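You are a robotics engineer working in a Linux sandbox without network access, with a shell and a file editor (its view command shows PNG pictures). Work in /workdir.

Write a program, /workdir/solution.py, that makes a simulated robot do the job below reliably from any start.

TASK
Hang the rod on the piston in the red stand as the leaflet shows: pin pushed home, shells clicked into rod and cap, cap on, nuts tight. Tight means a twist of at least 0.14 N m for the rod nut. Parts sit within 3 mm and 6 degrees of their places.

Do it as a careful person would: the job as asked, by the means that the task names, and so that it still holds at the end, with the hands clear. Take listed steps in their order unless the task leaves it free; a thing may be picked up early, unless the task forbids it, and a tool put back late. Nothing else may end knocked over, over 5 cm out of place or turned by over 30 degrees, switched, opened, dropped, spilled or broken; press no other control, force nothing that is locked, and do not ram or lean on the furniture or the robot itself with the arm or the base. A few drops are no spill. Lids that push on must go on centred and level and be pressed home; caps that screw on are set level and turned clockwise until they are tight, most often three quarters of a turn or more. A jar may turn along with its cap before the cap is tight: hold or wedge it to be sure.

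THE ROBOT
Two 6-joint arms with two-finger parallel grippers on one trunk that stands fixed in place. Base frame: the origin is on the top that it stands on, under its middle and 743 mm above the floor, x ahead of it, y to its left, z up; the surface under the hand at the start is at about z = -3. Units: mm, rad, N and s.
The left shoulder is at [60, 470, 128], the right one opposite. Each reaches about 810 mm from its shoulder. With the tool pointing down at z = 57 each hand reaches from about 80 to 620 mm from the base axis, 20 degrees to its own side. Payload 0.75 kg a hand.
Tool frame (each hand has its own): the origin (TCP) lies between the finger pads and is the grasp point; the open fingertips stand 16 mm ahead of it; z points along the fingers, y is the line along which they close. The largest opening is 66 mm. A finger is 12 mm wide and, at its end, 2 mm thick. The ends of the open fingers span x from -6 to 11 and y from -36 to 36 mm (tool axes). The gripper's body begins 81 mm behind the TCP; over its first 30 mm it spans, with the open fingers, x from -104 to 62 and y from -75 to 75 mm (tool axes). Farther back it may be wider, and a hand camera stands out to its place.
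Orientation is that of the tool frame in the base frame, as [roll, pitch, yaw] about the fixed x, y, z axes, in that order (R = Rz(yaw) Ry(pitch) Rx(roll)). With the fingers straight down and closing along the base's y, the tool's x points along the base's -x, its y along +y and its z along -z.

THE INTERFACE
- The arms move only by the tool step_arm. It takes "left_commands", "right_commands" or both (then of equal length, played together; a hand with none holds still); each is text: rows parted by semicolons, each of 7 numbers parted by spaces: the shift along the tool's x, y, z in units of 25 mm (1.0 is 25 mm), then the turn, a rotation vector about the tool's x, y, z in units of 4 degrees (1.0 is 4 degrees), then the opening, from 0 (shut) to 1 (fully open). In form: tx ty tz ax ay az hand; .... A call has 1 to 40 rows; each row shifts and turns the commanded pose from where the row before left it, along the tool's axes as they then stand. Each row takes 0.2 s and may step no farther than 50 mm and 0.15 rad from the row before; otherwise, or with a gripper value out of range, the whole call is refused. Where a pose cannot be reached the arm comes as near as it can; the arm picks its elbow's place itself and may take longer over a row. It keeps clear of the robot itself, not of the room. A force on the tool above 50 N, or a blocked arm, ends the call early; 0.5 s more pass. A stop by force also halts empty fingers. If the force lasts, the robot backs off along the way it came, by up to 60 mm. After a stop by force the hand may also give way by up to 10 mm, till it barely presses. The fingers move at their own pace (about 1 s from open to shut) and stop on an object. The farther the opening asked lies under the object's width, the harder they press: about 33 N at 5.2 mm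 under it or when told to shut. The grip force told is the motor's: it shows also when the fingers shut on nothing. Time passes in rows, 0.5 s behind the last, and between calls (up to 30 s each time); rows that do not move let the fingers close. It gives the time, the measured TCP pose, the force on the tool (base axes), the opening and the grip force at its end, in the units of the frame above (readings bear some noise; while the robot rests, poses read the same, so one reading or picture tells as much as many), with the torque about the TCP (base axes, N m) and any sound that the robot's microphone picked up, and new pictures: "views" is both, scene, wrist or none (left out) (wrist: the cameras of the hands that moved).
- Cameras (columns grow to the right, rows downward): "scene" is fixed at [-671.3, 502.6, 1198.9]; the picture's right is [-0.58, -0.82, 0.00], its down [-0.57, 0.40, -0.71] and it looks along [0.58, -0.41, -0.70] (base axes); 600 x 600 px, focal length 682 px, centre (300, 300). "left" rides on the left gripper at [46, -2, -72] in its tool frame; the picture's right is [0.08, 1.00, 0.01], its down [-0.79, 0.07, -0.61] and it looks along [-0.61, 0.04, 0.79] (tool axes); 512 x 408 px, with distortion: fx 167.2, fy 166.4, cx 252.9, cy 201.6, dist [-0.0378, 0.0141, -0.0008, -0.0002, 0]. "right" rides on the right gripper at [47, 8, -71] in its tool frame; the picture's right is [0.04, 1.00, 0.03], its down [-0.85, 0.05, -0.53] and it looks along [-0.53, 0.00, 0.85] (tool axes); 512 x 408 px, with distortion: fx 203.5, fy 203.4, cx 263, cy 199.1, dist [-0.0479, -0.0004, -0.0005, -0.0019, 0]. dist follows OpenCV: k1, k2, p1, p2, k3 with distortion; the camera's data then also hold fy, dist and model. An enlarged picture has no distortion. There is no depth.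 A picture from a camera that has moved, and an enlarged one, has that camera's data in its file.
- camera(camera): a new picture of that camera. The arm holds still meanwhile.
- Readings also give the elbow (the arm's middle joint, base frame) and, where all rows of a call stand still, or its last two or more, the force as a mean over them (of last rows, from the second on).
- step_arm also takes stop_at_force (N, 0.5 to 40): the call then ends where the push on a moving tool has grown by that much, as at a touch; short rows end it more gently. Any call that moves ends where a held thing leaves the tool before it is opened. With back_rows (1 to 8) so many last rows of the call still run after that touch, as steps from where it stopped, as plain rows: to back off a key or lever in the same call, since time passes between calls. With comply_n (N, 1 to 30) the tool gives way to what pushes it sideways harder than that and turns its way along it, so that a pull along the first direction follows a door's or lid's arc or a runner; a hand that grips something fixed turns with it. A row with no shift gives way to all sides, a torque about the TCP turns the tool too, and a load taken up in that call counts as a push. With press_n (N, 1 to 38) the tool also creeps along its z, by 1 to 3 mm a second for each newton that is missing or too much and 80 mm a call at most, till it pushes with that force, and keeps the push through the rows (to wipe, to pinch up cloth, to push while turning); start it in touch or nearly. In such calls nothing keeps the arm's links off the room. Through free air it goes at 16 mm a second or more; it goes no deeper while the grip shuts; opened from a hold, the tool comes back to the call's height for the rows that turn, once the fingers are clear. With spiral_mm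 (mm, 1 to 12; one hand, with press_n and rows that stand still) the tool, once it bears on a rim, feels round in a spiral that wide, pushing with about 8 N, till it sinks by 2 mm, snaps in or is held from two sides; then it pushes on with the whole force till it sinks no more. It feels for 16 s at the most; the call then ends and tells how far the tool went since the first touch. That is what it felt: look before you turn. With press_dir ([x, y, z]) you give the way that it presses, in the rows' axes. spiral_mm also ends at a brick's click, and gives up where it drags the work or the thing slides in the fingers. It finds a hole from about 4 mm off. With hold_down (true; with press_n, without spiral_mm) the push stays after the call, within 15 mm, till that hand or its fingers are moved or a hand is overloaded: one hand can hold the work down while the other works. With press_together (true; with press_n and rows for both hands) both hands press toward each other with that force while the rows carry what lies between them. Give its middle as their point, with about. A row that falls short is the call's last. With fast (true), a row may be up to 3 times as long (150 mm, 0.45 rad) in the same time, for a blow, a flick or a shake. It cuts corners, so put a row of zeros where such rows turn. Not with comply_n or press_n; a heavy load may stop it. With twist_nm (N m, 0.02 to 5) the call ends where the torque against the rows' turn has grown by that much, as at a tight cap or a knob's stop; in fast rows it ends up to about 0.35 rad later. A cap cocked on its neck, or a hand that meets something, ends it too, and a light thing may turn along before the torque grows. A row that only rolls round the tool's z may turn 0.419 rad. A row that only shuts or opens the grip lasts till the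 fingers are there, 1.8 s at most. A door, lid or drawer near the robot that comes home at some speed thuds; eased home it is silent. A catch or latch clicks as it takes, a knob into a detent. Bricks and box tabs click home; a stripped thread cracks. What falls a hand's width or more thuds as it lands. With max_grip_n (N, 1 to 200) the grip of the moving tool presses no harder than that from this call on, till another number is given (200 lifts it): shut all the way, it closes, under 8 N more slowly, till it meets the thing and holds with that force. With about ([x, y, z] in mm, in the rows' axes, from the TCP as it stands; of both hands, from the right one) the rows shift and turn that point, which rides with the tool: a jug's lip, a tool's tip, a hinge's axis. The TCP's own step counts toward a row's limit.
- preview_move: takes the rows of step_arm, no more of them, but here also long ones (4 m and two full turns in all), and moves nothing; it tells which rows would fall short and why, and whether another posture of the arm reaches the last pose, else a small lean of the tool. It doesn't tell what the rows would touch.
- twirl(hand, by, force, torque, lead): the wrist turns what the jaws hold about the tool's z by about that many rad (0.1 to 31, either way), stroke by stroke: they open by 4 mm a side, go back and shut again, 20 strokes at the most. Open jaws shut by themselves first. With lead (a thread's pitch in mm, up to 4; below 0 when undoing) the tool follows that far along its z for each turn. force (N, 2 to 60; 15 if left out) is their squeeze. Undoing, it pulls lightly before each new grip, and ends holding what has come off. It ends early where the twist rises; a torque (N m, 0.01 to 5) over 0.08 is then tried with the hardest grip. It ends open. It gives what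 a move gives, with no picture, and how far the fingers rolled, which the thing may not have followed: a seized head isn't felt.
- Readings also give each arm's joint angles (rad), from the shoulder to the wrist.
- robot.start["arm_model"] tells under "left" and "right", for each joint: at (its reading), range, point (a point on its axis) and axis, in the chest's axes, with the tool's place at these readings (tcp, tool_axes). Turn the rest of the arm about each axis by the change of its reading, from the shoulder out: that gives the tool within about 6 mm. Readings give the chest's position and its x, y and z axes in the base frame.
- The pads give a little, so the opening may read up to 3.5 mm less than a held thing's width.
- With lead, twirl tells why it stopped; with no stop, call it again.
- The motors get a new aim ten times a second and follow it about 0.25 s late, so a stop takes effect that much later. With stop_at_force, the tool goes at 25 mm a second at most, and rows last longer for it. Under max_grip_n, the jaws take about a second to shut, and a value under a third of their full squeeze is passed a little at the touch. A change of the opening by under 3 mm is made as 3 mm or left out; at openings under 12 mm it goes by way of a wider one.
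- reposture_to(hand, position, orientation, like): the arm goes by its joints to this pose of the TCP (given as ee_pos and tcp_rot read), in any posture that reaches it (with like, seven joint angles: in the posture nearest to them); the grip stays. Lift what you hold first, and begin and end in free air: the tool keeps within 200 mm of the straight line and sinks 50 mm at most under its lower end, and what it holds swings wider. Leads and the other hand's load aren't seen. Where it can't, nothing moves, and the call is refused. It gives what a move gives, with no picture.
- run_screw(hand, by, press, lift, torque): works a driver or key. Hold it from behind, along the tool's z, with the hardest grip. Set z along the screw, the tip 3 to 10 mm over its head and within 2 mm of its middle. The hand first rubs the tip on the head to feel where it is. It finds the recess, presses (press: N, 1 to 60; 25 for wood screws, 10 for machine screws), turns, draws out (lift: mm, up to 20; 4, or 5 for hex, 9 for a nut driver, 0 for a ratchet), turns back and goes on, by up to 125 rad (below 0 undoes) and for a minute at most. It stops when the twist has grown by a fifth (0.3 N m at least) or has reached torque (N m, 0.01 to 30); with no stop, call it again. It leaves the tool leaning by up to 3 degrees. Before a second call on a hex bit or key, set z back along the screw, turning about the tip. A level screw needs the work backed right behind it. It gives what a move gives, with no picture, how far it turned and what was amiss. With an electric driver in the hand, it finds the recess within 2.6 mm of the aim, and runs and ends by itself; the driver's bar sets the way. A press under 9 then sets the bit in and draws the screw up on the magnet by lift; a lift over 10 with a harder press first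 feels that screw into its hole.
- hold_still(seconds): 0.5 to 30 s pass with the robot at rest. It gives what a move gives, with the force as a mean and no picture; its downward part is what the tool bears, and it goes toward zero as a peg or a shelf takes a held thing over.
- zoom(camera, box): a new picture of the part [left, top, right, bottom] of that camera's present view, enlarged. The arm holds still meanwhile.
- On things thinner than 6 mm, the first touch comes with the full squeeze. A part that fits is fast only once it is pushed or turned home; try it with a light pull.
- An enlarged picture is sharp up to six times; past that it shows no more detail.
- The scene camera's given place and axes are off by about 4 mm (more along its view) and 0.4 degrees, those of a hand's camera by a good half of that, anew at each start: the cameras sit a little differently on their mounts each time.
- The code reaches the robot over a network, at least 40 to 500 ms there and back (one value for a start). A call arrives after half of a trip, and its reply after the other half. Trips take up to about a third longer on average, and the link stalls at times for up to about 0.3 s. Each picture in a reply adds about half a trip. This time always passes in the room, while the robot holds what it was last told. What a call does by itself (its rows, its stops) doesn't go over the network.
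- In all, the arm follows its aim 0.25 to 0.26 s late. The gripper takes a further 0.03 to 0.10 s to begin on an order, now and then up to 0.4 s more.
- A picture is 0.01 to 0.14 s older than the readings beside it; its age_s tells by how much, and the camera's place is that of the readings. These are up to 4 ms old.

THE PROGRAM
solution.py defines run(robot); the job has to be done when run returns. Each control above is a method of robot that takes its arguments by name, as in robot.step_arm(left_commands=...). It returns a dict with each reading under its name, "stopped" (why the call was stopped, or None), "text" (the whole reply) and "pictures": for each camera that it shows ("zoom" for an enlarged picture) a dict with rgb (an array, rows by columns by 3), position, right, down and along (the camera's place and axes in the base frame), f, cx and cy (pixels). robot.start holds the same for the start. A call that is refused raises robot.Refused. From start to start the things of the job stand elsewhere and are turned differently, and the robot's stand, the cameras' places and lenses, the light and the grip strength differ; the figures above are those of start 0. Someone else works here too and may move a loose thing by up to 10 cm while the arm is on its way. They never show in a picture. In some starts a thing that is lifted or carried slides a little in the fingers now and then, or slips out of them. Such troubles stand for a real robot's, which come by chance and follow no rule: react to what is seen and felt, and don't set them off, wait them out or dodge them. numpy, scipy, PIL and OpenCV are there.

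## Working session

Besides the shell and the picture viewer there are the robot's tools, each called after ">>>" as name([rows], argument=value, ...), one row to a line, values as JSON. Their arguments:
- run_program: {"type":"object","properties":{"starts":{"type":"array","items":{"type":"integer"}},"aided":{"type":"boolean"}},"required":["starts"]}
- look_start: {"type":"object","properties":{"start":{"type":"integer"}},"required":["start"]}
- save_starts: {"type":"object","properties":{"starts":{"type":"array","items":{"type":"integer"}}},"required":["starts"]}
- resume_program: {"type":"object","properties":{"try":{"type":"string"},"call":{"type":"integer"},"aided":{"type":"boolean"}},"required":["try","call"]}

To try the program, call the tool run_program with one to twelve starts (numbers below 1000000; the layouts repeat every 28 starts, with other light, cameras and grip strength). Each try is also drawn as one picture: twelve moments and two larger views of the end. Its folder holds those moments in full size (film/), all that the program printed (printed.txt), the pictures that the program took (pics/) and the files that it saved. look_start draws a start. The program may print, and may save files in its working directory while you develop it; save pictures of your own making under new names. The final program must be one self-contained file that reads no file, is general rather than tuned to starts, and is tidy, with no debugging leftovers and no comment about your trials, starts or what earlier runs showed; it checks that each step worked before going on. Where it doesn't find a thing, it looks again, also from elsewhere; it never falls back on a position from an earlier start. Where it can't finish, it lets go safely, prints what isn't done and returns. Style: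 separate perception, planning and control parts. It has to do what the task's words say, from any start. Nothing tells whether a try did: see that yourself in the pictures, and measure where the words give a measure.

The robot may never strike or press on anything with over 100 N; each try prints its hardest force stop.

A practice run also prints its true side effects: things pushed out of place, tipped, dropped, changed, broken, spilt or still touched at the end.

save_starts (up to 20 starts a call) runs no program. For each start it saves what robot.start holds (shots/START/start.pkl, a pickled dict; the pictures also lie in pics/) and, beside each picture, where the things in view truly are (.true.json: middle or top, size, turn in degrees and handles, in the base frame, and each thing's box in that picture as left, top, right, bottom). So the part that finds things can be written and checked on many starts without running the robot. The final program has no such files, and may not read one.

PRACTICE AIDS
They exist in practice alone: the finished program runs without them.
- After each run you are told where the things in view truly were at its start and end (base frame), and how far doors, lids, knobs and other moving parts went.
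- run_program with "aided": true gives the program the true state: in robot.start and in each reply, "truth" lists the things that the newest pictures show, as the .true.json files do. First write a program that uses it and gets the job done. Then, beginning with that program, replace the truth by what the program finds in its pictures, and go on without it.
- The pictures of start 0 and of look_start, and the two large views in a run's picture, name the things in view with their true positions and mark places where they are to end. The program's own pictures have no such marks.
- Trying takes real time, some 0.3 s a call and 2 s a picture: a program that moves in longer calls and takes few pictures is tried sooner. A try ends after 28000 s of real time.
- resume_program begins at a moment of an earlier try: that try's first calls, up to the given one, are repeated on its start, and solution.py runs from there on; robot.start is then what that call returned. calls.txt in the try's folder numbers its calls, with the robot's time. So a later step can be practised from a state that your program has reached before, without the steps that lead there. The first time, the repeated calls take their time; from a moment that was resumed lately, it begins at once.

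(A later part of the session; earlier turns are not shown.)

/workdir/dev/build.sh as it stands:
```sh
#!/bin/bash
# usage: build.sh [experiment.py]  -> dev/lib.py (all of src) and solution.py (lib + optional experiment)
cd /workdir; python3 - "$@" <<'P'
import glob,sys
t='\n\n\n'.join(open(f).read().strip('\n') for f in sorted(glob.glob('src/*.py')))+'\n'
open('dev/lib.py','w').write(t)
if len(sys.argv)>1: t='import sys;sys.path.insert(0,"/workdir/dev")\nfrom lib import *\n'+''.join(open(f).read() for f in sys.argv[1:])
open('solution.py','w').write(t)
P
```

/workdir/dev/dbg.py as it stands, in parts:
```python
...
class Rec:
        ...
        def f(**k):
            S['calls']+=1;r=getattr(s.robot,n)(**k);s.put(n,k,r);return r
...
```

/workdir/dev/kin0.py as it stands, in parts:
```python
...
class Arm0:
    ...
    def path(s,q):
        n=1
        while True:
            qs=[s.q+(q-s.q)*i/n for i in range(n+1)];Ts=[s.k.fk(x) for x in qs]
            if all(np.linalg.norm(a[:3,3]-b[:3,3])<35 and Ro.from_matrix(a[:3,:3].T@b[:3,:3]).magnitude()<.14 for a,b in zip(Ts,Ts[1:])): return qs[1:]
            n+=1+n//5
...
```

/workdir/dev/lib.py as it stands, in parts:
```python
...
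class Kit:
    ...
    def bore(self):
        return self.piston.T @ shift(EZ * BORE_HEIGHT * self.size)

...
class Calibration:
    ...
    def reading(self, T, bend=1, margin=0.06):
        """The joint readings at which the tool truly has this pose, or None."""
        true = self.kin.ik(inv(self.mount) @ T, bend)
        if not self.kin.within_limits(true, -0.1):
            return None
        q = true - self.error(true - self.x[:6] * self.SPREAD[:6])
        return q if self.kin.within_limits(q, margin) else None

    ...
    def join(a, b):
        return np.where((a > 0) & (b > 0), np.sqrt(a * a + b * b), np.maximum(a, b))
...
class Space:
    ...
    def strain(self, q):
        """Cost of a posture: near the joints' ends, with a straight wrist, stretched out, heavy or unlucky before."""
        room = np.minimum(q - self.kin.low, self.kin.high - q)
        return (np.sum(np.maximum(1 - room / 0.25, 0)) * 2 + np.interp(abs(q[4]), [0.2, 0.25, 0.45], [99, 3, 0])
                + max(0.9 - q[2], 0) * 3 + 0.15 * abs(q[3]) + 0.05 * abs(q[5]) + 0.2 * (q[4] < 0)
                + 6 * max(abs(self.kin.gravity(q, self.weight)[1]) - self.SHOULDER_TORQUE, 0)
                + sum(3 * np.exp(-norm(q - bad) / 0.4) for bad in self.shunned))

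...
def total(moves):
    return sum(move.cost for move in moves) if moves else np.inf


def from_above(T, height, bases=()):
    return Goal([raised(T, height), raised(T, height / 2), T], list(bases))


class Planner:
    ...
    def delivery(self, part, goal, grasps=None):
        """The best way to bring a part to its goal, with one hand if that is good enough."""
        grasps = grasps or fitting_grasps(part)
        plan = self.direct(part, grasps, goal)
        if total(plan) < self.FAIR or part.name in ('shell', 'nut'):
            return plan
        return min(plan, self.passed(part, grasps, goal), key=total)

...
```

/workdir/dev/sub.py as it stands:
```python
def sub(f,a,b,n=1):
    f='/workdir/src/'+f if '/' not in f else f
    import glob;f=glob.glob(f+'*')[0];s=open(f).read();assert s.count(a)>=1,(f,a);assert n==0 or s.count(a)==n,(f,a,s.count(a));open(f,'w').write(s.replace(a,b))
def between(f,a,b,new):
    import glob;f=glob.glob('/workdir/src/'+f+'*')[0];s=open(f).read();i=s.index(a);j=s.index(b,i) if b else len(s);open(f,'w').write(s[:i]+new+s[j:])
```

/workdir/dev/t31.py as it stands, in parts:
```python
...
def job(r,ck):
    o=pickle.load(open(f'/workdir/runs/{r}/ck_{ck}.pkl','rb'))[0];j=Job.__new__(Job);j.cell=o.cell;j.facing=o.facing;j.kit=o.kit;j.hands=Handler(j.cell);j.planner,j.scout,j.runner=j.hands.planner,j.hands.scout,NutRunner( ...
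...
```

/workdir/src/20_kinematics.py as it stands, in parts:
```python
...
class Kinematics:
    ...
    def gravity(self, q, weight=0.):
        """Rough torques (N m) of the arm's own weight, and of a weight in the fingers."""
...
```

```bash
cd /workdir/dev; cat > t39.py <<'P'
from t31 import *
from multiprocessing import Pool
def one(r):
    j=job(r,2);kit=j.kit;p=j.planner.delivery(kit.rod,from_above(kit.bore(),95*kit.size,[kit.piston,kit.stand]))
    return '%d:%.0f/%s'%(int(r.split('start')[1])%28,total(p),','.join('%.1f'%abs(m.arm.kin.gravity(m.arm.cal.reading(m.path[-1]@m.grasp.T,np.sign(m.q[4])),kit.rod.weight)[1]) for m in p))+('*' if p and p[0].grasp.cost>2 else '')
R={int(f.split('start')[1].split('/')[0])%28:f.split('/')[-2] for f in sorted(glob.glob('/workdir/runs/04[478]*/ck_2.pkl'))}
with Pool(2) as p: print('  '.join(p.map(one,[R[k] for k in sorted(R)])))
P
OMP_NUM_THREADS=1 OPENBLAS_NUM_THREADS=1 PYTHONPATH=.:$PYTHONPATH timeout 570 python3 t39.py
```

```text
0:1/7.5,10.1,7.5,9.5  1:2/10.3,7.3,11.1,10.2  2:2/5.8,10.1,7.6,9.5  3:2/5.9,9.3,10.7,10.1  4:2/6.2,4.7,10.8,9.0  8:2/5.8,4.8,10.9,9.7  9:2/5.9,5.7,11.2,9.0  11:1/8.9,5.8,11.1,8.0  12:2/6.0,5.0,11.2,9.9  13:2/6.4,10.2,8.6,10.5  14:1/6.7,10.5,7.8,9.1  15:1/7.0,6.5,11.1,9.4  16:2/5.8,5.4,11.1,9.2  17:1/6.8,5.8,11.1,9.6  18:2/5.5,4.6,10.7,9.6  19:1/5.2,10.2,7.5,9.5  20:2/6.4,7.7,9.5,9.5  21:1/6.1,5.6,10.9,8.2  22:2/7.7,4.8,10.9,9.2  23:1/5.9,4.5,10.6,9.8  24:2/6.6,7.6,9.9,9.6  25:3/6.6,7.0,9.9,10.0  26:2/7.2,4.9,11.1,9.9  27:2/5.1,9.9,8.4,9.4
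```

```bash
cd /workdir/dev; cat > /tmp/p.py <<'P'
from sub import *
sub('22','self.kin.gravity(q, self.weight)','self.kin.gravity(q, 1.3 * self.weight)')
P
PYTHONPATH=.:$PYTHONPATH python3 /tmp/p.py; cd ..; dev/build.sh dev/e11.py
```

```text
(no output)
```

>>> run_program(starts=[232,236,245,247,249,250,251,253,257,259,261,262], aided=true)

```text
start 232: the program ran to its end; ended at 2073 s after 1213 calls; force stops 0; side effects: none; picture: runs/058_start232/film.png
truly, at the start (base frame, mm): studded rod middle [190.0, 206.0, 9.0], turned -158.0 degrees; wrist pin middle [183.0, 337.0, 20.0], turned -93.0 degrees; rod cap middle [381.0, -97.0, 14.0], turned 54.0 degrees; bearing shell middle [293.0, -30.0, 9.0], turned 142.0 degrees; bearing shell middle [325.0, -209.0, 9.0], turned -150.0 degrees; rod nut middle [278.0, 62.0, 4.0], turned 160.0 degrees; rod nut middle [350.0, -361.0, 4.0], turned 126.0 degrees; bare piston middle [176.0, 16.0, 37.0], turned 177.0 degrees; leaflet middle [513.0, 197.0, 133.0], turned -85.0 degrees
truly, at the end (base frame, mm): studded rod middle [177.0, 16.0, 111.0], turned 178.0 degrees; wrist pin middle [177.0, 16.0, 40.0], turned -92.0 degrees; rod cap middle [177.0, 15.0, 179.0], turned -2.0 degrees; bearing shell middle [177.0, 16.0, 152.0], turned -2.0 degrees; bearing shell middle [177.0, 15.0, 175.0], turned 178.0 degrees; rod nut middle [178.0, 46.0, 194.0], turned 132.0 degrees; rod nut middle [176.0, -15.0, 193.0], turned -166.0 degrees; leaflet middle [513.0, 197.0, 133.0], turned -85.0 degrees

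start 236: the program ran to its end; ended at 2501 s after 1183 calls; force stops 0; side effects: none; picture: runs/058_start236/film.png
truly, at the start (base frame, mm): studded rod middle [108.0, 177.0, 7.0], turned 161.0 degrees; wrist pin middle [179.0, 332.0, 19.0], turned -92.0 degrees; rod cap middle [336.0, -87.0, 12.0], turned 36.0 degrees; bearing shell middle [188.0, -305.0, 8.0], turned -2.0 degrees; bearing shell middle [202.0, -424.0, 8.0], turned -110.0 degrees; rod nut middle [47.0, -100.0, 2.0], turned -5.0 degrees; rod nut middle [77.0, -7.0, 2.0], turned -94.0 degrees; leaflet middle [377.0, 218.0, 121.0], turned -81.0 degrees; bare piston middle [176.0, 11.0, 37.0], turned 178.0 degrees
truly, at the end (base frame, mm): studded rod middle [177.0, 10.0, 115.0], turned -2.0 degrees; rod cap middle [177.0, 8.0, 187.0], turned 177.0 degrees; bearing shell middle [177.0, 9.0, 159.0], turned -2.0 degrees; rod nut middle [175.0, -24.0, 210.0], turned -58.0 degrees; rod nut middle [83.0, -63.0, 2.0], turned -94.0 degrees; leaflet middle [377.0, 218.0, 121.0], turned -81.0 degrees

start 245: the program ran to its end; ended at 1956 s after 1191 calls; force stops 0; side effects: none; picture: runs/058_start245/film.png
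truly, at the start (base frame, mm): studded rod middle [29.0, 153.0, 2.0], turned -160.0 degrees; wrist pin middle [97.0, 254.0, 13.0], turned -85.0 degrees; rod cap middle [234.0, -127.0, 7.0], turned -156.0 degrees; bearing shell middle [92.0, -162.0, 1.0], turned -69.0 degrees; bearing shell middle [190.0, -329.0, 3.0], turned 158.0 degrees; rod nut middle [203.0, -443.0, -2.0], turned -146.0 degrees; rod nut middle [405.0, -236.0, -2.0], turned 54.0 degrees; leaflet middle [423.0, 158.0, 120.0], turned -79.0 degrees; bare piston middle [133.0, -64.0, 29.0], turned -175.0 degrees; lead chart middle [708.0, 285.0, 120.0], turned 95.0 degrees
truly, at the end (base frame, mm): studded rod middle [133.0, -64.0, 99.0], turned 5.0 degrees; wrist pin middle [133.0, -63.0, 31.0], turned -85.0 degrees; rod cap middle [133.0, -64.0, 163.0], turned 5.0 degrees; bearing shell middle [133.0, -64.0, 159.0], turned 5.0 degrees; bearing shell middle [133.0, -64.0, 138.0], turned -176.0 degrees; rod nut middle [135.0, -93.0, 176.0], turned 83.0 degrees; rod nut middle [130.0, -36.0, 177.0], turned -172.0 degrees; leaflet middle [423.0, 158.0, 120.0], turned -79.0 degrees

start 247: the program ran to its end; ended at 1767 s after 1099 calls; force stops 0; side effects: none; picture: runs/058_start247/film.png
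truly, at the start (base frame, mm): studded rod middle [114.0, 175.0, 8.0], turned -140.0 degrees; wrist pin middle [142.0, 312.0, 19.0], turned -86.0 degrees; rod cap middle [284.0, 38.0, 12.0], turned 112.0 degrees; bearing shell middle [75.0, -114.0, 9.0], turned 75.0 degrees; bearing shell middle [72.0, -295.0, 9.0], turned 29.0 degrees; rod nut middle [1.0, -225.0, 4.0], turned 112.0 degrees; rod nut middle [169.0, -128.0, 4.0], turned 13.0 degrees; bare piston middle [173.0, -7.0, 35.0], turned -176.0 degrees; leaflet middle [440.0, 247.0, 130.0], turned -92.0 degrees
truly, at the end (base frame, mm): studded rod middle [173.0, -6.0, 106.0], turned 4.0 degrees; wrist pin middle [173.0, -7.0, 37.0], turned 94.0 degrees; rod cap middle [173.0, -6.0, 170.0], turned -177.0 degrees; bearing shell middle [173.0, -6.0, 144.0], turned -177.0 degrees; rod nut middle [171.0, 22.0, 184.0], turned 52.0 degrees; rod nut middle [175.0, -35.0, 184.0], turned -68.0 degrees; leaflet middle [440.0, 247.0, 130.0], turned -92.0 degrees

start 249: the program ran to its end; ended at 2593 s after 1562 calls; force stops 0; side effects: none; picture: runs/058_start249/film.png
truly, at the start (base frame, mm): studded rod middle [182.0, 144.0, 2.0], turned 171.0 degrees; wrist pin middle [151.0, 310.0, 13.0], turned -88.0 degrees; rod cap middle [305.0, -47.0, 7.0], turned -98.0 degrees; bearing shell middle [343.0, -229.0, 2.0], turned -60.0 degrees; bearing shell middle [248.0, -437.0, 2.0], turned -69.0 degrees; rod nut middle [307.0, -158.0, -3.0], turned -13.0 degrees; rod nut middle [403.0, -146.0, -3.0], turned 82.0 degrees; leaflet middle [461.0, 231.0, 128.0], turned -76.0 degrees; bare piston middle [171.0, -10.0, 30.0], turned -178.0 degrees
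truly, at the end (base frame, mm): studded rod middle [171.0, -10.0, 103.0], turned 2.0 degrees; wrist pin middle [171.0, -10.0, 32.0], turned 92.0 degrees; rod cap middle [171.0, -10.0, 170.0], turned -178.0 degrees; bearing shell middle [171.0, -10.0, 143.0], turned 2.0 degrees; bearing shell middle [171.0, -10.0, 166.0], turned -179.0 degrees; rod nut middle [170.0, 19.0, 184.0], turned 85.0 degrees; rod nut middle [172.0, -40.0, 184.0], turned 11.0 degrees; leaflet middle [461.0, 231.0, 128.0], turned -76.0 degrees

start 250: the program ran to its end; ended at 1799 s after 1136 calls; force stops 0; side effects: none; picture: runs/058_start250/film.png
truly, at the start (base frame, mm): studded rod middle [268.0, 192.0, 9.0], turned -173.0 degrees; wrist pin middle [189.0, 341.0, 21.0], turned -96.0 degrees; rod cap middle [331.0, -187.0, 14.0], turned 79.0 degrees; bearing shell middle [178.0, -134.0, 10.0], turned 107.0 degrees; bearing shell middle [275.0, -11.0, 10.0], turned -21.0 degrees; rod nut middle [310.0, 8.0, 4.0], turned -92.0 degrees; rod nut middle [176.0, -99.0, 4.0], turned 156.0 degrees; leaflet middle [506.0, 181.0, 138.0], turned -93.0 degrees; bare piston middle [165.0, 22.0, 39.0], turned 174.0 degrees
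truly, at the end (base frame, mm): studded rod middle [165.0, 22.0, 116.0], turned -5.0 degrees; wrist pin middle [164.0, 22.0, 41.0], turned -95.0 degrees; rod cap middle [165.0, 22.0, 186.0], turned -5.0 degrees; bearing shell middle [165.0, 22.0, 182.0], turned 175.0 degrees; bearing shell middle [165.0, 22.0, 159.0], turned 176.0 degrees; rod nut middle [168.0, 54.0, 201.0], turned 12.0 degrees; rod nut middle [162.0, -9.0, 201.0], turned -52.0 degrees; leaflet middle [506.0, 181.0, 138.0], turned -93.0 degrees

start 251: the simulator could not run this start; take another

start 253: the program ran to its end; ended at 3082 s after 1946 calls; force stops 0; side effects: wj lead chart was pushed out of place; picture: runs/058_start253/film.png
truly, at the start (base frame, mm): studded rod middle [399.0, -150.0, 6.0], turned -12.0 degrees; wrist pin middle [382.0, -251.0, 18.0], turned 89.0 degrees; rod cap middle [528.0, 372.0, 11.0], turned 177.0 degrees; bearing shell middle [484.0, 235.0, 7.0], turned 135.0 degrees; bearing shell middle [398.0, 317.0, 7.0], turned 178.0 degrees; rod nut middle [529.0, 126.0, 1.0], turned -134.0 degrees; rod nut middle [273.0, 131.0, 1.0], turned 61.0 degrees; bare piston middle [377.0, 69.0, 36.0], turned -1.0 degrees; leaflet middle [176.0, -106.0, 125.0], turned 90.0 degrees
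truly, at the end (base frame, mm): studded rod middle [378.0, 70.0, 114.0], turned 0.0 degrees; wrist pin middle [378.0, 69.0, 38.0], turned -90.0 degrees; rod cap middle [378.0, 70.0, 185.0], turned -1.0 degrees; bearing shell middle [378.0, 70.0, 181.0], turned -1.0 degrees; bearing shell middle [378.0, 70.0, 157.0], turned 180.0 degrees; rod nut middle [378.0, 102.0, 200.0], turned 3.0 degrees; rod nut middle [378.0, 38.0, 200.0], turned 63.0 degrees

start 257: the program ran to its end; ended at 1738 s after 1008 calls; force stops 0; side effects: none; picture: runs/058_start257/film.png
truly, at the start (base frame, mm): studded rod middle [188.0, 222.0, 9.0], turned -164.0 degrees; wrist pin middle [122.0, 315.0, 20.0], turned -85.0 degrees; rod cap middle [375.0, -149.0, 13.0], turned 12.0 degrees; bearing shell middle [252.0, -16.0, 9.0], turned -133.0 degrees; bearing shell middle [56.0, -325.0, 9.0], turned 49.0 degrees; rod nut middle [359.0, 21.0, 4.0], turned 158.0 degrees; rod nut middle [314.0, -363.0, 4.0], turned -45.0 degrees; leaflet middle [455.0, 350.0, 136.0], turned -88.0 degrees; lead chart middle [732.0, 351.0, 126.0], turned 95.0 degrees
truly, at the end (base frame, mm): studded rod middle [161.0, -3.0, 110.0], turned -175.0 degrees; wrist pin middle [161.0, -3.0, 39.0], turned 95.0 degrees; rod cap middle [161.0, -3.0, 178.0], turned -175.0 degrees; bearing shell middle [161.0, -3.0, 174.0], turned -175.0 degrees; bearing shell middle [161.0, -3.0, 151.0], turned -174.0 degrees; rod nut middle [158.0, 27.0, 192.0], turned -155.0 degrees; rod nut middle [164.0, -33.0, 192.0], turned 86.0 degrees; leaflet middle [455.0, 350.0, 136.0], turned -88.0 degrees

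start 259: the program ran to its end; ended at 1943 s after 1126 calls; force stops 0; side effects: none; picture: runs/058_start259/film.png
truly, at the start (base frame, mm): studded rod middle [72.0, 173.0, 1.0], turned -174.0 degrees; wrist pin middle [175.0, 338.0, 12.0], turned -94.0 degrees; rod cap middle [312.0, -67.0, 6.0], turned 0.0 degrees; bearing shell middle [197.0, 80.0, 14.0], turned 41.0 degrees; bearing shell middle [46.0, -194.0, 0.0], turned 102.0 degrees; rod nut middle [157.0, -122.0, -4.0], turned -64.0 degrees; rod nut middle [266.0, -92.0, -4.0], turned -162.0 degrees; leaflet middle [411.0, 305.0, 114.0], turned -88.0 degrees; bare piston middle [161.0, 18.0, 30.0], turned 176.0 degrees
truly, at the end (base frame, mm): studded rod middle [162.0, 19.0, 106.0], turned -4.0 degrees; wrist pin middle [161.0, 18.0, 32.0], turned 86.0 degrees; rod cap middle [162.0, 20.0, 175.0], turned -4.0 degrees; bearing shell middle [162.0, 20.0, 171.0], turned 175.0 degrees; bearing shell middle [162.0, 19.0, 148.0], turned 176.0 degrees; rod nut middle [160.0, -12.0, 190.0], turned -2.0 degrees; rod nut middle [164.0, 50.0, 189.0], turned 2.0 degrees; leaflet middle [411.0, 305.0, 114.0], turned -88.0 degrees

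start 261: the program ran to its end; ended at 4515 s after 2296 calls; force stops 1, the hardest at 83 N; side effects: none; picture: runs/058_start261/film.png
truly, at the start (base frame, mm): studded rod middle [119.0, 185.0, 8.0], turned -176.0 degrees; wrist pin middle [148.0, 306.0, 19.0], turned -93.0 degrees; rod cap middle [277.0, 133.0, 12.0], turned -156.0 degrees; bearing shell middle [112.0, 89.0, 8.0], turned -170.0 degrees; bearing shell middle [221.0, -91.0, 6.0], turned 142.0 degrees; rod nut middle [274.0, -172.0, 3.0], turned -53.0 degrees; rod nut middle [40.0, -234.0, 3.0], turned 138.0 degrees; leaflet middle [486.0, 165.0, 119.0], turned -86.0 degrees; bare piston middle [140.0, -14.0, 37.0], turned 177.0 degrees
truly, at the end (base frame, mm): studded rod middle [139.0, -13.0, 115.0], turned 175.0 degrees; wrist pin middle [139.0, -14.0, 40.0], turned -95.0 degrees; rod cap middle [138.0, -13.0, 186.0], turned -5.0 degrees; bearing shell middle [138.0, -13.0, 182.0], turned 175.0 degrees; bearing shell middle [139.0, -13.0, 158.0], turned 175.0 degrees; rod nut middle [284.0, -181.0, 3.0], turned -40.0 degrees; rod nut middle [141.0, 19.0, 210.0], turned 121.0 degrees

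start 262: the simulator could not run this start; take another
```

```bash
cd /workdir; ls runs | tail -15; wc -l src/*; cat dev/s.sh dev/p.sh dev/q.sh
```

```text
057_start236
057_start241
057_start242
057_start243
057_start245
058_start232
058_start236
058_start245
058_start247
058_start249
058_start250
058_start253
058_start257
058_start259
058_start261
   102 src/00_head.py
   230 src/10_view.py
   118 src/11_shapes.py
   129 src/12_edges.py
   253 src/13_parts.py
   129 src/14_search.py
    84 src/20_kinematics.py
   101 src/21_calibration.py
   211 src/22_space.py
    87 src/23_grasps.py
   226 src/24_planner.py
   141 src/30_arm.py
   125 src/31_hand.py
   259 src/32_cell.py
   126 src/33_scout.py
   172 src/34_handling.py
    83 src/35_nuts.py
   423 src/36_job.py
  2999 total
#!/bin/bash
# s.sh RUN : one line per start + troubles
for d in /workdir/runs/$1*; do echo "== $(basename $d) $(grep DONE $d/out.txt | tail -1) $(tail -1 $d/out.txt | cut -c1-40)"; grep -E "ERROR|RELOC|REFOUND" $d/out.txt | sed -E "s/ERROR Failed\(//; s/ < attempt.*//; s/require:[0-9]+ < //; s/ c[0-9]+\]/]/; s/:[0-9]+//g" | cut -c1-${3:-150} | head -${2:-5}; done
#!/bin/bash
# p.sh RUN_startN from to [exclude] [width]
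awk -F'[][ ]' "\$2>=$2 && \$2<=$3" /workdir/runs/$1/out.txt | grep -v -E "${4:-XXX}" | sed -E 's/ [0-9]+s c[0-9]+//; s/ sl \[.*//; s/:[0-9]+//g; s/ \(the readings are.*measured one//; s/ERROR Failed//' | cut -c1-${5:-150}; echo
#!/bin/bash
# q.sh RUN_startN include-regex from to [width]
grep -E "$2" /workdir/runs/$1/out.txt | awk -F'[][ ]' "\$2>=${3:-0} && \$2<=${4:-99999}" | sed -E 's/ [0-9]+s c[0-9]+//; s/ sl \[.*//; s/:[0-9]+//g; s/ \(the readings are.*measured one//; s/ERROR Failed//; s/fit[0-9]+ //; s/\[[0-9, ]+\] \[/[/' | cut -c1-${5:-120}
```

```bash
cd /workdir; dev/s.sh 058 6 200
```

```text
== 058_start232 [1211 2062s c234] DONE pin checked [1213 2073s c234] END
[307 526s] 'the left arm stopped: stopped in row 9 (left hand): the held thing left the tool; the commanded pose is now the measured one') check < send < follow < slide < pick < acquire < fetch < pres
[336 576s] REFOUND shell [302.25 -24.04 9.38] [-0. -0. 1.]
[348 610s] 'the right arm stopped: stopped in row 7 (right hand): the held thing left the tool; the commanded pose is now the measured one') check < send < follow < slide < pick < acquire < fetch < pr
[374 648s] REFOUND shell [294.85 -25.98 9.47] [-0. -0. 1.]
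== 058_start236 [543 912s c152] DONE first nut on [1183 2501s c796] END
[550 956s] 'the nut is not where it should be') measure < sight < draw_out < fetch < present < start_nut < <lambda>
[646 1173s] REFOUND nut [183. 84.74 16.88] [-0.52 -0.86 0.02]
[653 1209s] 'the nut is not where it should be') measure < sight < approach < pick < acquire < relocate < arrange < fetch < present < start_nut < <lambda>
[902 1745s] REFOUND nut [448.8 363.63 3.77] [-0.43 -0.8 0.43]
[902 1745s] 'no hand can bring the nut to its place') fetch < present < start_nut < <lambda>
[962 1867s] REFOUND nut [446.41 389.73 3.87] [-0.52 -0.85 0.01]
== 058_start245 [1186 1935s c240] DONE pin checked [1191 1956s c240] END
[390 641s] REFOUND shell [ 89.02 -161.41 1.1 ] [-1. 0. -0.]
[426 702s] RELOCATED shell [ 293.28 -218.9 1.12]
[463 762s] RELOCATED shell [165.63 71.76 3.31]
[655 1048s] RELOCATED nut [323.96 -52.83 -0.84]
== 058_start247 [1095 1750s c202] DONE pin checked [1099 1767s c203] END
== 058_start249 [1559 2580s c224] DONE pin checked [1562 2593s c224] END
[344 628s] 'the pin does not go home') drive_pin
[411 722s] 'the pin does not go home') drive_pin
[482 823s] 'the pin does not go home') drive_pin
[555 926s] 'the pin does not go home') drive_pin
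[702 1128s] 'the shell catches on the rod') insert < lay_shell < fit_shell < <lambda>
[1260 2001s] 'the nut jams above the cap') tighten < tighten_nut < <lambda>
== 058_start250 [1134 1789s c207] DONE pin checked [1136 1799s c207] END
[407 641s] 'the left arm stopped: out of reach') check < send < follow < traverse < travel < travel < approach < pick < acquire < fetch < present < lay_shell < fit_shell < <lambda>
[584 870s] 'the fingers did not close well on the nut') close_on < pick < acquire < fetch < present < start_nut < <lambda>
[623 911s] REFOUND nut [ 180.14 -100.43 5.56] [0. 0.02 1. ]
== 058_start253 [1944 3072s c504] DONE pin checked [1946 3082s c504] END
[292 456s] 'the pin is not where it should be') measure < inspect < pin_shortfall < drive_pin
[330 525s] REFOUND pin [382.53 69.74 39.71] [ 0. -0. 1.]
[538 826s] RELOCATED cap [ 477.6 -137.68 12.29]
[684 1033s] 'the nut is not where it should be') measure < sight < approach < pick < acquire < fetch < present < start_nut < <lambda>
[1098 1756s] 'the nut was not found') make_sure < choose < start_nut < <lambda>
[1130 1824s] REFOUND nut [537.93 73.18 3.78] [ 0.02 -0.09 -1. ]
== 058_start257 [1005 1715s c207] DONE pin checked [1008 1738s c207] END
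== 058_start259 [1122 1926s c230] DONE pin checked [1126 1943s c231] END
[319 570s] RELOCATED shell [ 299.5 -192.56 0.02]
[352 622s] RELOCATED shell [446.99 -53.88 2.69]
[436 775s] REFOUND shell [198.33 77.19 13.68] [ 0. -0.01 1. ]
[469 828s] RELOCATED shell [280.48 15.2 1.81]
== 058_start261 [1032 1795s c321] DONE first nut on [2296 4515s c1090] END
[379 642s] 'the left arm stopped: stopped in row 10 (left hand): the held thing left the tool; the commanded pose is now the measured one') check < send < follow < slide < pick < acquire < fetch < pre
[405 687s] REFOUND pin [142.12 262.74 9.71] [0.07 0.04 1. ]
[423 729s] 'the left arm stopped: stopped in row 18 (left hand): the held thing left the tool; the commanded pose is now the measured one') check < send < follow < traverse < travel < convey < acquire
[465 810s] REFOUND pin [ 208.34 -148.61 7.45] [0. 0.91 0.42]
[477 833s] 'the right arm stopped: stopped in row 5 (right hand): the force on the tool passed its limit at 83 N (the readings are from after the stop); the commanded pose is now the measured one') ch
[576 978s] 'the shell is not where it should be') measure < sight < approach < pick < acquire < relocate < arrange < fetch < present < lay_shell < fit_shell < <lambda>
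```

```bash
cd /workdir; cat src/35_nuts.py src/34_handling.py
```

```text
class NutRunner:
    """Runs the nuts down their studs with the fingers and tightens them."""

    STEP = 0.06  # rad by which a nut is turned between two readings of the twist
    FELT, TIGHT, ENOUGH = 0.12, 0.23, 0.29  # N m as read, of which some 0.06 are the wrist's own friction

    def __init__(self, hands):
        self.hands, self.cell, self.kit = hands, hands.cell, hands.cell.kit

    def look(self, arm, nut):
        """Measures the rod, and a nut on it. Returns the nut's pose as this hand sees it."""
        rod = self.kit.rod
        views = self.cell.pictures(apply(nut.T, corners((-35, -35, -55), (35, 35, 25))), arm)
        ground = measure(rod, views, rod.T, (0.5, 0.5, 0.2, 0.02, 0.02, 0.06), 1., (0, 0, 0))
        rod.found(ground.T)
        stud = self.kit.stud(np.sign(nut.seat[1, 3]), nut.seat[2, 3] / self.kit.size)
        guess = rod.T @ stud @ turn(2, np.arctan2(nut.seat[1, 0], nut.seat[0, 0]))
        fit = measure(nut, ground.views, guess, (1, 1, 1, 0.01, 0.01, 0.3), 0.15)
        nut.found(fit.T, rod)
        return fit.seen_by(0)

    def height(self, nut):
        """How far a nut stands above the cap."""
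        return nut.seat[2, 3] - (ROD_LENGTH + LUG_HEIGHT) * self.kit.size

    def circle(self, arm, T):
        """Joint readings, a step apart, that turn a gripped nut from pose T on, as far as the hand can still leave it."""
        space, hold = self.cell.space(arm, [self.kit.rod, self.kit.cap]), inv(T) @ arm.pose()
        path, bend = [arm.q], np.sign(arm.q[4])
        while len(path) * self.STEP < 5.6:
            q = arm.cal.reading(screwed(T, len(path) * self.STEP) @ hold, bend, 0.12 if path[3:] else 0.03)
            if q is None or norm(q - path[-1]) > 0.3 or space.clearance(q) < 0:
                break
            path.append(q)
        while path and arm.cal.reading(backed(arm.cal.tool(path[-1]), Planner.LIFT + 4), bend, 0.11) is None:
            path.pop()
        return path[1:]

    def turn(self, arm, path, rest):
        """Follows a path, bearing lightly on the nut. Returns the twist against the hand at its end."""
        arm.bear(path, 4, TIP, rest)
        return -np.dot(self.cell.link.readings[arm.hand + '_wrist_torque'], arm.kin.fk(arm.q)[:3, 2])

    def stroke(self, arm, nut, T, height):
        """Turns a nut that is gripped at pose T, so high above the cap, and lets it go. Returns the greatest twist."""
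        rod, width = self.kit.rod, arm.width
        T = frame(rod.T[:3, 2], T[:3, 1], T[:3, 3])
        arm.carry(None)
        nut.found(T, rod)
        hold, path = inv(arm.pose()) @ T, self.circle(arm, T)
        free = (height - 1) / PITCH * 2 * np.pi / self.STEP
        done, felt, peak = 0, 0., 0.
        while done < len(path) and peak < self.ENOUGH and (arm.width < width + 0.6 or peak < self.FELT):
            ahead = 1 if felt > self.FELT else int(np.clip(free - done, 4, 24))
            felt = self.turn(arm, path[done:done + ahead][::-2][::-1], 4 if ahead == 1 else 0)
            done, peak = done + ahead, max(peak, felt)
            require(arm.width > width - 3, 'the nut has left the fingers')
        nut.found(arm.pose() @ hold, rod)
        self.hands.let_go(arm, Planner.LIFT)
        return peak

    def tighten(self, nut):
        """Turns a nut, stroke by stroke, until it bears on the cap and resists."""
        cell, arms = self.cell, self.cell.arms
        for _ in range(48):
            cell.things()
            plan = self.hands.planner.stroke(arms, nut, [self.kit.rod, self.kit.cap])
            require(plan, 'no hand can turn the nut')
            _, arm, grasp, path, q = plan[0]
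            arm.set_fingers(grasp.width + 2 * grasp.spare)
            cell.travel(arm, q, 15)
            if len(arms) > 1:
                arms = [arm]
                cell.take_bearings(arm)
                cell.face(cell.other(arm), [nut, self.kit.rod], nut.middle(), avoid=[T @ grasp.T for T in path[::2]])
            nut.found(path[0], self.kit.rod)
            T = self.look(arm, nut)
            if arm.cal.reading(T @ grasp.T, np.sign(q[4])) is None:
                T = T @ turn(2, -np.pi / 3)
            if self.stroke(arm, nut, self.hands.close_on(arm, nut, T, grasp), self.height(nut)) > self.TIGHT:
                self.look(arm, nut)
                return require(self.height(nut) < 1.5, 'the nut jams above the cap')
        raise Failed('the nut does not come tight')
class Handler:
    """Picks parts up, passes them from hand to hand and lets them go."""

    def __init__(self, cell):
        self.cell, self.planner, self.scout = cell, Planner(cell), Scout(cell)

    def sight(self, arm, part, spread):
        """Measures a part's pose as this hand sees it."""
        return measure(part, self.cell.pictures(part.corners(), arm), part.T, spread, 0.6).seen_by(0)

    def close_on(self, arm, part, T, grasp):
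        """Shuts the fingers on a part at pose T. Returns the pose into which they have pushed it."""
        tool = T @ grasp.T
        arm.slide(backed(tool, 4), 6)
        arm.settle(backed(tool, 3), tolerance=0.7)
        if part.name == 'nut':
            arm.settle(tool, tolerance=0.4)
        else:
            arm.push(tool, tool[:3, 2], 2.)
        arm.set_fingers(0)
        part.lost = not arm.feels(grasp) and arm.width < grasp.width
        require(arm.feels(grasp), f'the fingers did not close well on the {part.name}')
        off = untwist(shift(-TIP) @ inv(arm.pose()) @ tool @ shift(TIP)) * [1, 0, 1, 0, 1, 0]
        arm.grasp = grasp
        return arm.pose() @ shift(TIP) @ twist(off) @ shift(-TIP) @ inv(grasp.T)

    def approach(self, part, move):
        """Brings the open fingers close to a part, looking at it on the way."""
        arm = move.arm
        self.cell.travel(arm, move.q)
        arm.set_fingers(move.grasp.width + 2 * move.grasp.spare)
        self.cell.take_bearings(arm)
        part.found(self.sight(arm, part, lying_spread(part.T, 3, 6 / part.extent)))
        arm.slide(backed(part.T @ move.grasp.T, 32))
        part.found(self.sight(arm, part, lying_spread(part.T, 1, 2 / part.extent)))

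    def pick(self, part, move):
        arm = move.arm
        self.approach(part, move)
        part.origins.append(part.T)
        arm.carry(part, self.close_on(arm, part, part.T, move.grasp))
        arm.slide(raised(arm.pose(), Planner.STANDOFF - 10), 6)

    def convey(self, move):
        """Carries a part to where a move begins, as long as the fingers feel it as they should."""
        arm = move.arm
        if arm.feels(move.grasp):
            self.cell.travel(arm, move.q)
        require(arm.feels(move.grasp), f'the {arm.held.name} has shifted in the fingers')

    def hand_over(self, part, give, receive):
        giver, taker = give.arm, receive.arm
        self.convey(give)
        taker.set_fingers(receive.grasp.width + 2 * receive.grasp.spare)
        self.cell.travel(taker, receive.q)
        for arm in (giver, taker):
            self.cell.take_bearings(arm)
        T = self.sight(taker, part, np.repeat([3, 0.06], 3))
        giver.carry(part, T)
        taker.slide(backed(T @ receive.grasp.T, 25))
        T = self.sight(taker, part, np.repeat([1, 0.02], 3))
        taker.carry(part, self.close_on(taker, part, T, receive.grasp))
        self.let_go(giver, Planner.STANDOFF)

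    def reach_for(self, poses, way, width, touching):
        """Takes a hand to where it can press in one of some (cost, tool pose). Returns the arm and its way's ends."""
        plan = self.planner.poke(poses, way, width, touching)
        require(plan, f'no hand can get at the {touching[0].name}')
        _, arm, _, path, q = plan[0]
        arm.set_fingers(width)
        self.cell.travel(arm, q)
        self.cell.take_bearings(arm)
        return (arm, *path)

    def let_go(self, arm, distance=35):
        """Opens the fingers a little and draws them back."""
        self.cell.things()
        arm.carry(None)
        arm.relax()
        if arm.opening == 0:
            arm.set_fingers(arm.width + 2 * (arm.grasp.spare if arm.grasp else SPARE))
        arm.slide(backed(arm.pose(), distance), 6)

    def acquire(self, part, plan):
        """Carries out a plan up to where its last move begins. Returns that move."""
        if not self.cell.holder(part):
            self.pick(part, plan[0])
        if len(plan) > 2:
            self.hand_over(part, *plan[1:3])
        self.convey(plan[-1])
        self.cell.take_bearings(plan[-1].arm)
        return plan[-1]

    def relocate(self, part, plan):
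        """Lays a part down somewhere else."""
        move = self.acquire(part, plan)
        arm, T = move.arm, move.path[-1]
        arm.hover(raised(T, 10), part.shape.middle, EZ)
        arm.feed(raised(T, -2), part.shape.middle, -EZ, 2)
        self.let_go(arm, Planner.STANDOFF)

    def draw_out(self, nut, move):
        """Hooks the shut fingers into a nut and draws it over the bench."""
        arm, (start, end) = move.arm, move.path
        hook, way = inv(nut.T) @ start, end @ inv(start)
        arm.set_fingers(0)
        self.cell.travel(arm, move.q)
        self.cell.take_bearings(arm)
        nut.found(self.sight(arm, nut, lying_spread(nut.T, 2, 0.2)))
        arm.slide(raised(nut.T @ hook, 6), 4)
        arm.settle(raised(nut.T @ hook, 5), tolerance=0.7)
        arm.push(raised(nut.T @ hook, -3), -EZ, 2)
        nut.found(way @ nut.T)
        arm.bear(arm.line(way @ arm.pose(), 2.5), 3, TIP)
        arm.relax()
        arm.slide(raised(arm.pose(), 35))
        nut.found(self.sight(arm, nut, lying_spread(nut.T, 3, 0.3)))

    def arrange(self, part, cost_onward):
        """Lays a part down anew for as long as that makes it easier to go on."""
        for _ in range(4):
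            cost = cost_onward()
            if cost < Planner.FAIR:
                return
            cost_anew, plan = self.planner.detour(part, cost_onward)
            if cost_anew + 2 >= cost:
                return
            self.relocate(part, plan)

    def fetch(self, part, goal):
        """Brings a part to where its way in begins. Returns the move that puts it in."""
        if part.name == 'nut' and not self.cell.holder(part) and part.T[2, 2] > 0.95:
            for move in self.planner.drag(part):
                self.draw_out(part, move)
        plan = self.planner.delivery(part, goal)
        if total(plan) > Planner.FAIR:
            self.arrange(part, lambda: total(self.planner.delivery(part, goal)))
            plan = self.planner.delivery(part, goal)
        part.lost = not plan and not self.cell.holder(part)
        require(plan, f'no hand can bring the {part.name} to its place')
        return self.acquire(part, plan)

    def put_away(self, arm):
        """Lays down what a hand holds: on its usual side if the grasp is still good, or else just as it hangs."""
        part = arm.held
        plan = self.planner.detour(part, lambda: 0)[1] if arm.feels(arm.grasp) else []
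        if plan:
            return self.relocate(part, plan)
        sunk = max(part.corners()[:, 2].max() - apply(arm.pose(), TIP)[2], 0)
        arm.carry(part, raised(part.T, -sunk))
        with contextlib.suppress(Failed):
            for _ in range(3):
                arm.slide(raised(arm.pose(), sunk / 3 + 5), 5)
        plan = self.planner.landing(arm)
        require(plan, f'there is no place to lay the {part.name} down')
        self.cell.travel(arm, plan[0].q)
        arm.push(plan[0].path[0], -EZ, 10)
        self.let_go(arm, Planner.STANDOFF)
        part.lost = True

    def get_clear(self, arm):
        """After trouble: notes whether a hand still holds its part, and draws it back from what it was at."""
        arm.relax()
        if arm.held:
            self.cell.things()
            arm.held.lost = arm.width < 0.3 * min(arm.grasp.width, 10)
            if arm.held.lost:
                arm.carry(None)
        while arm.held and arm.trail:
            arm.slide(arm.trail.pop(), 5)
        if not arm.held and self.cell.space(arm).clearance(arm.q) < 10:
            self.let_go(arm)
```

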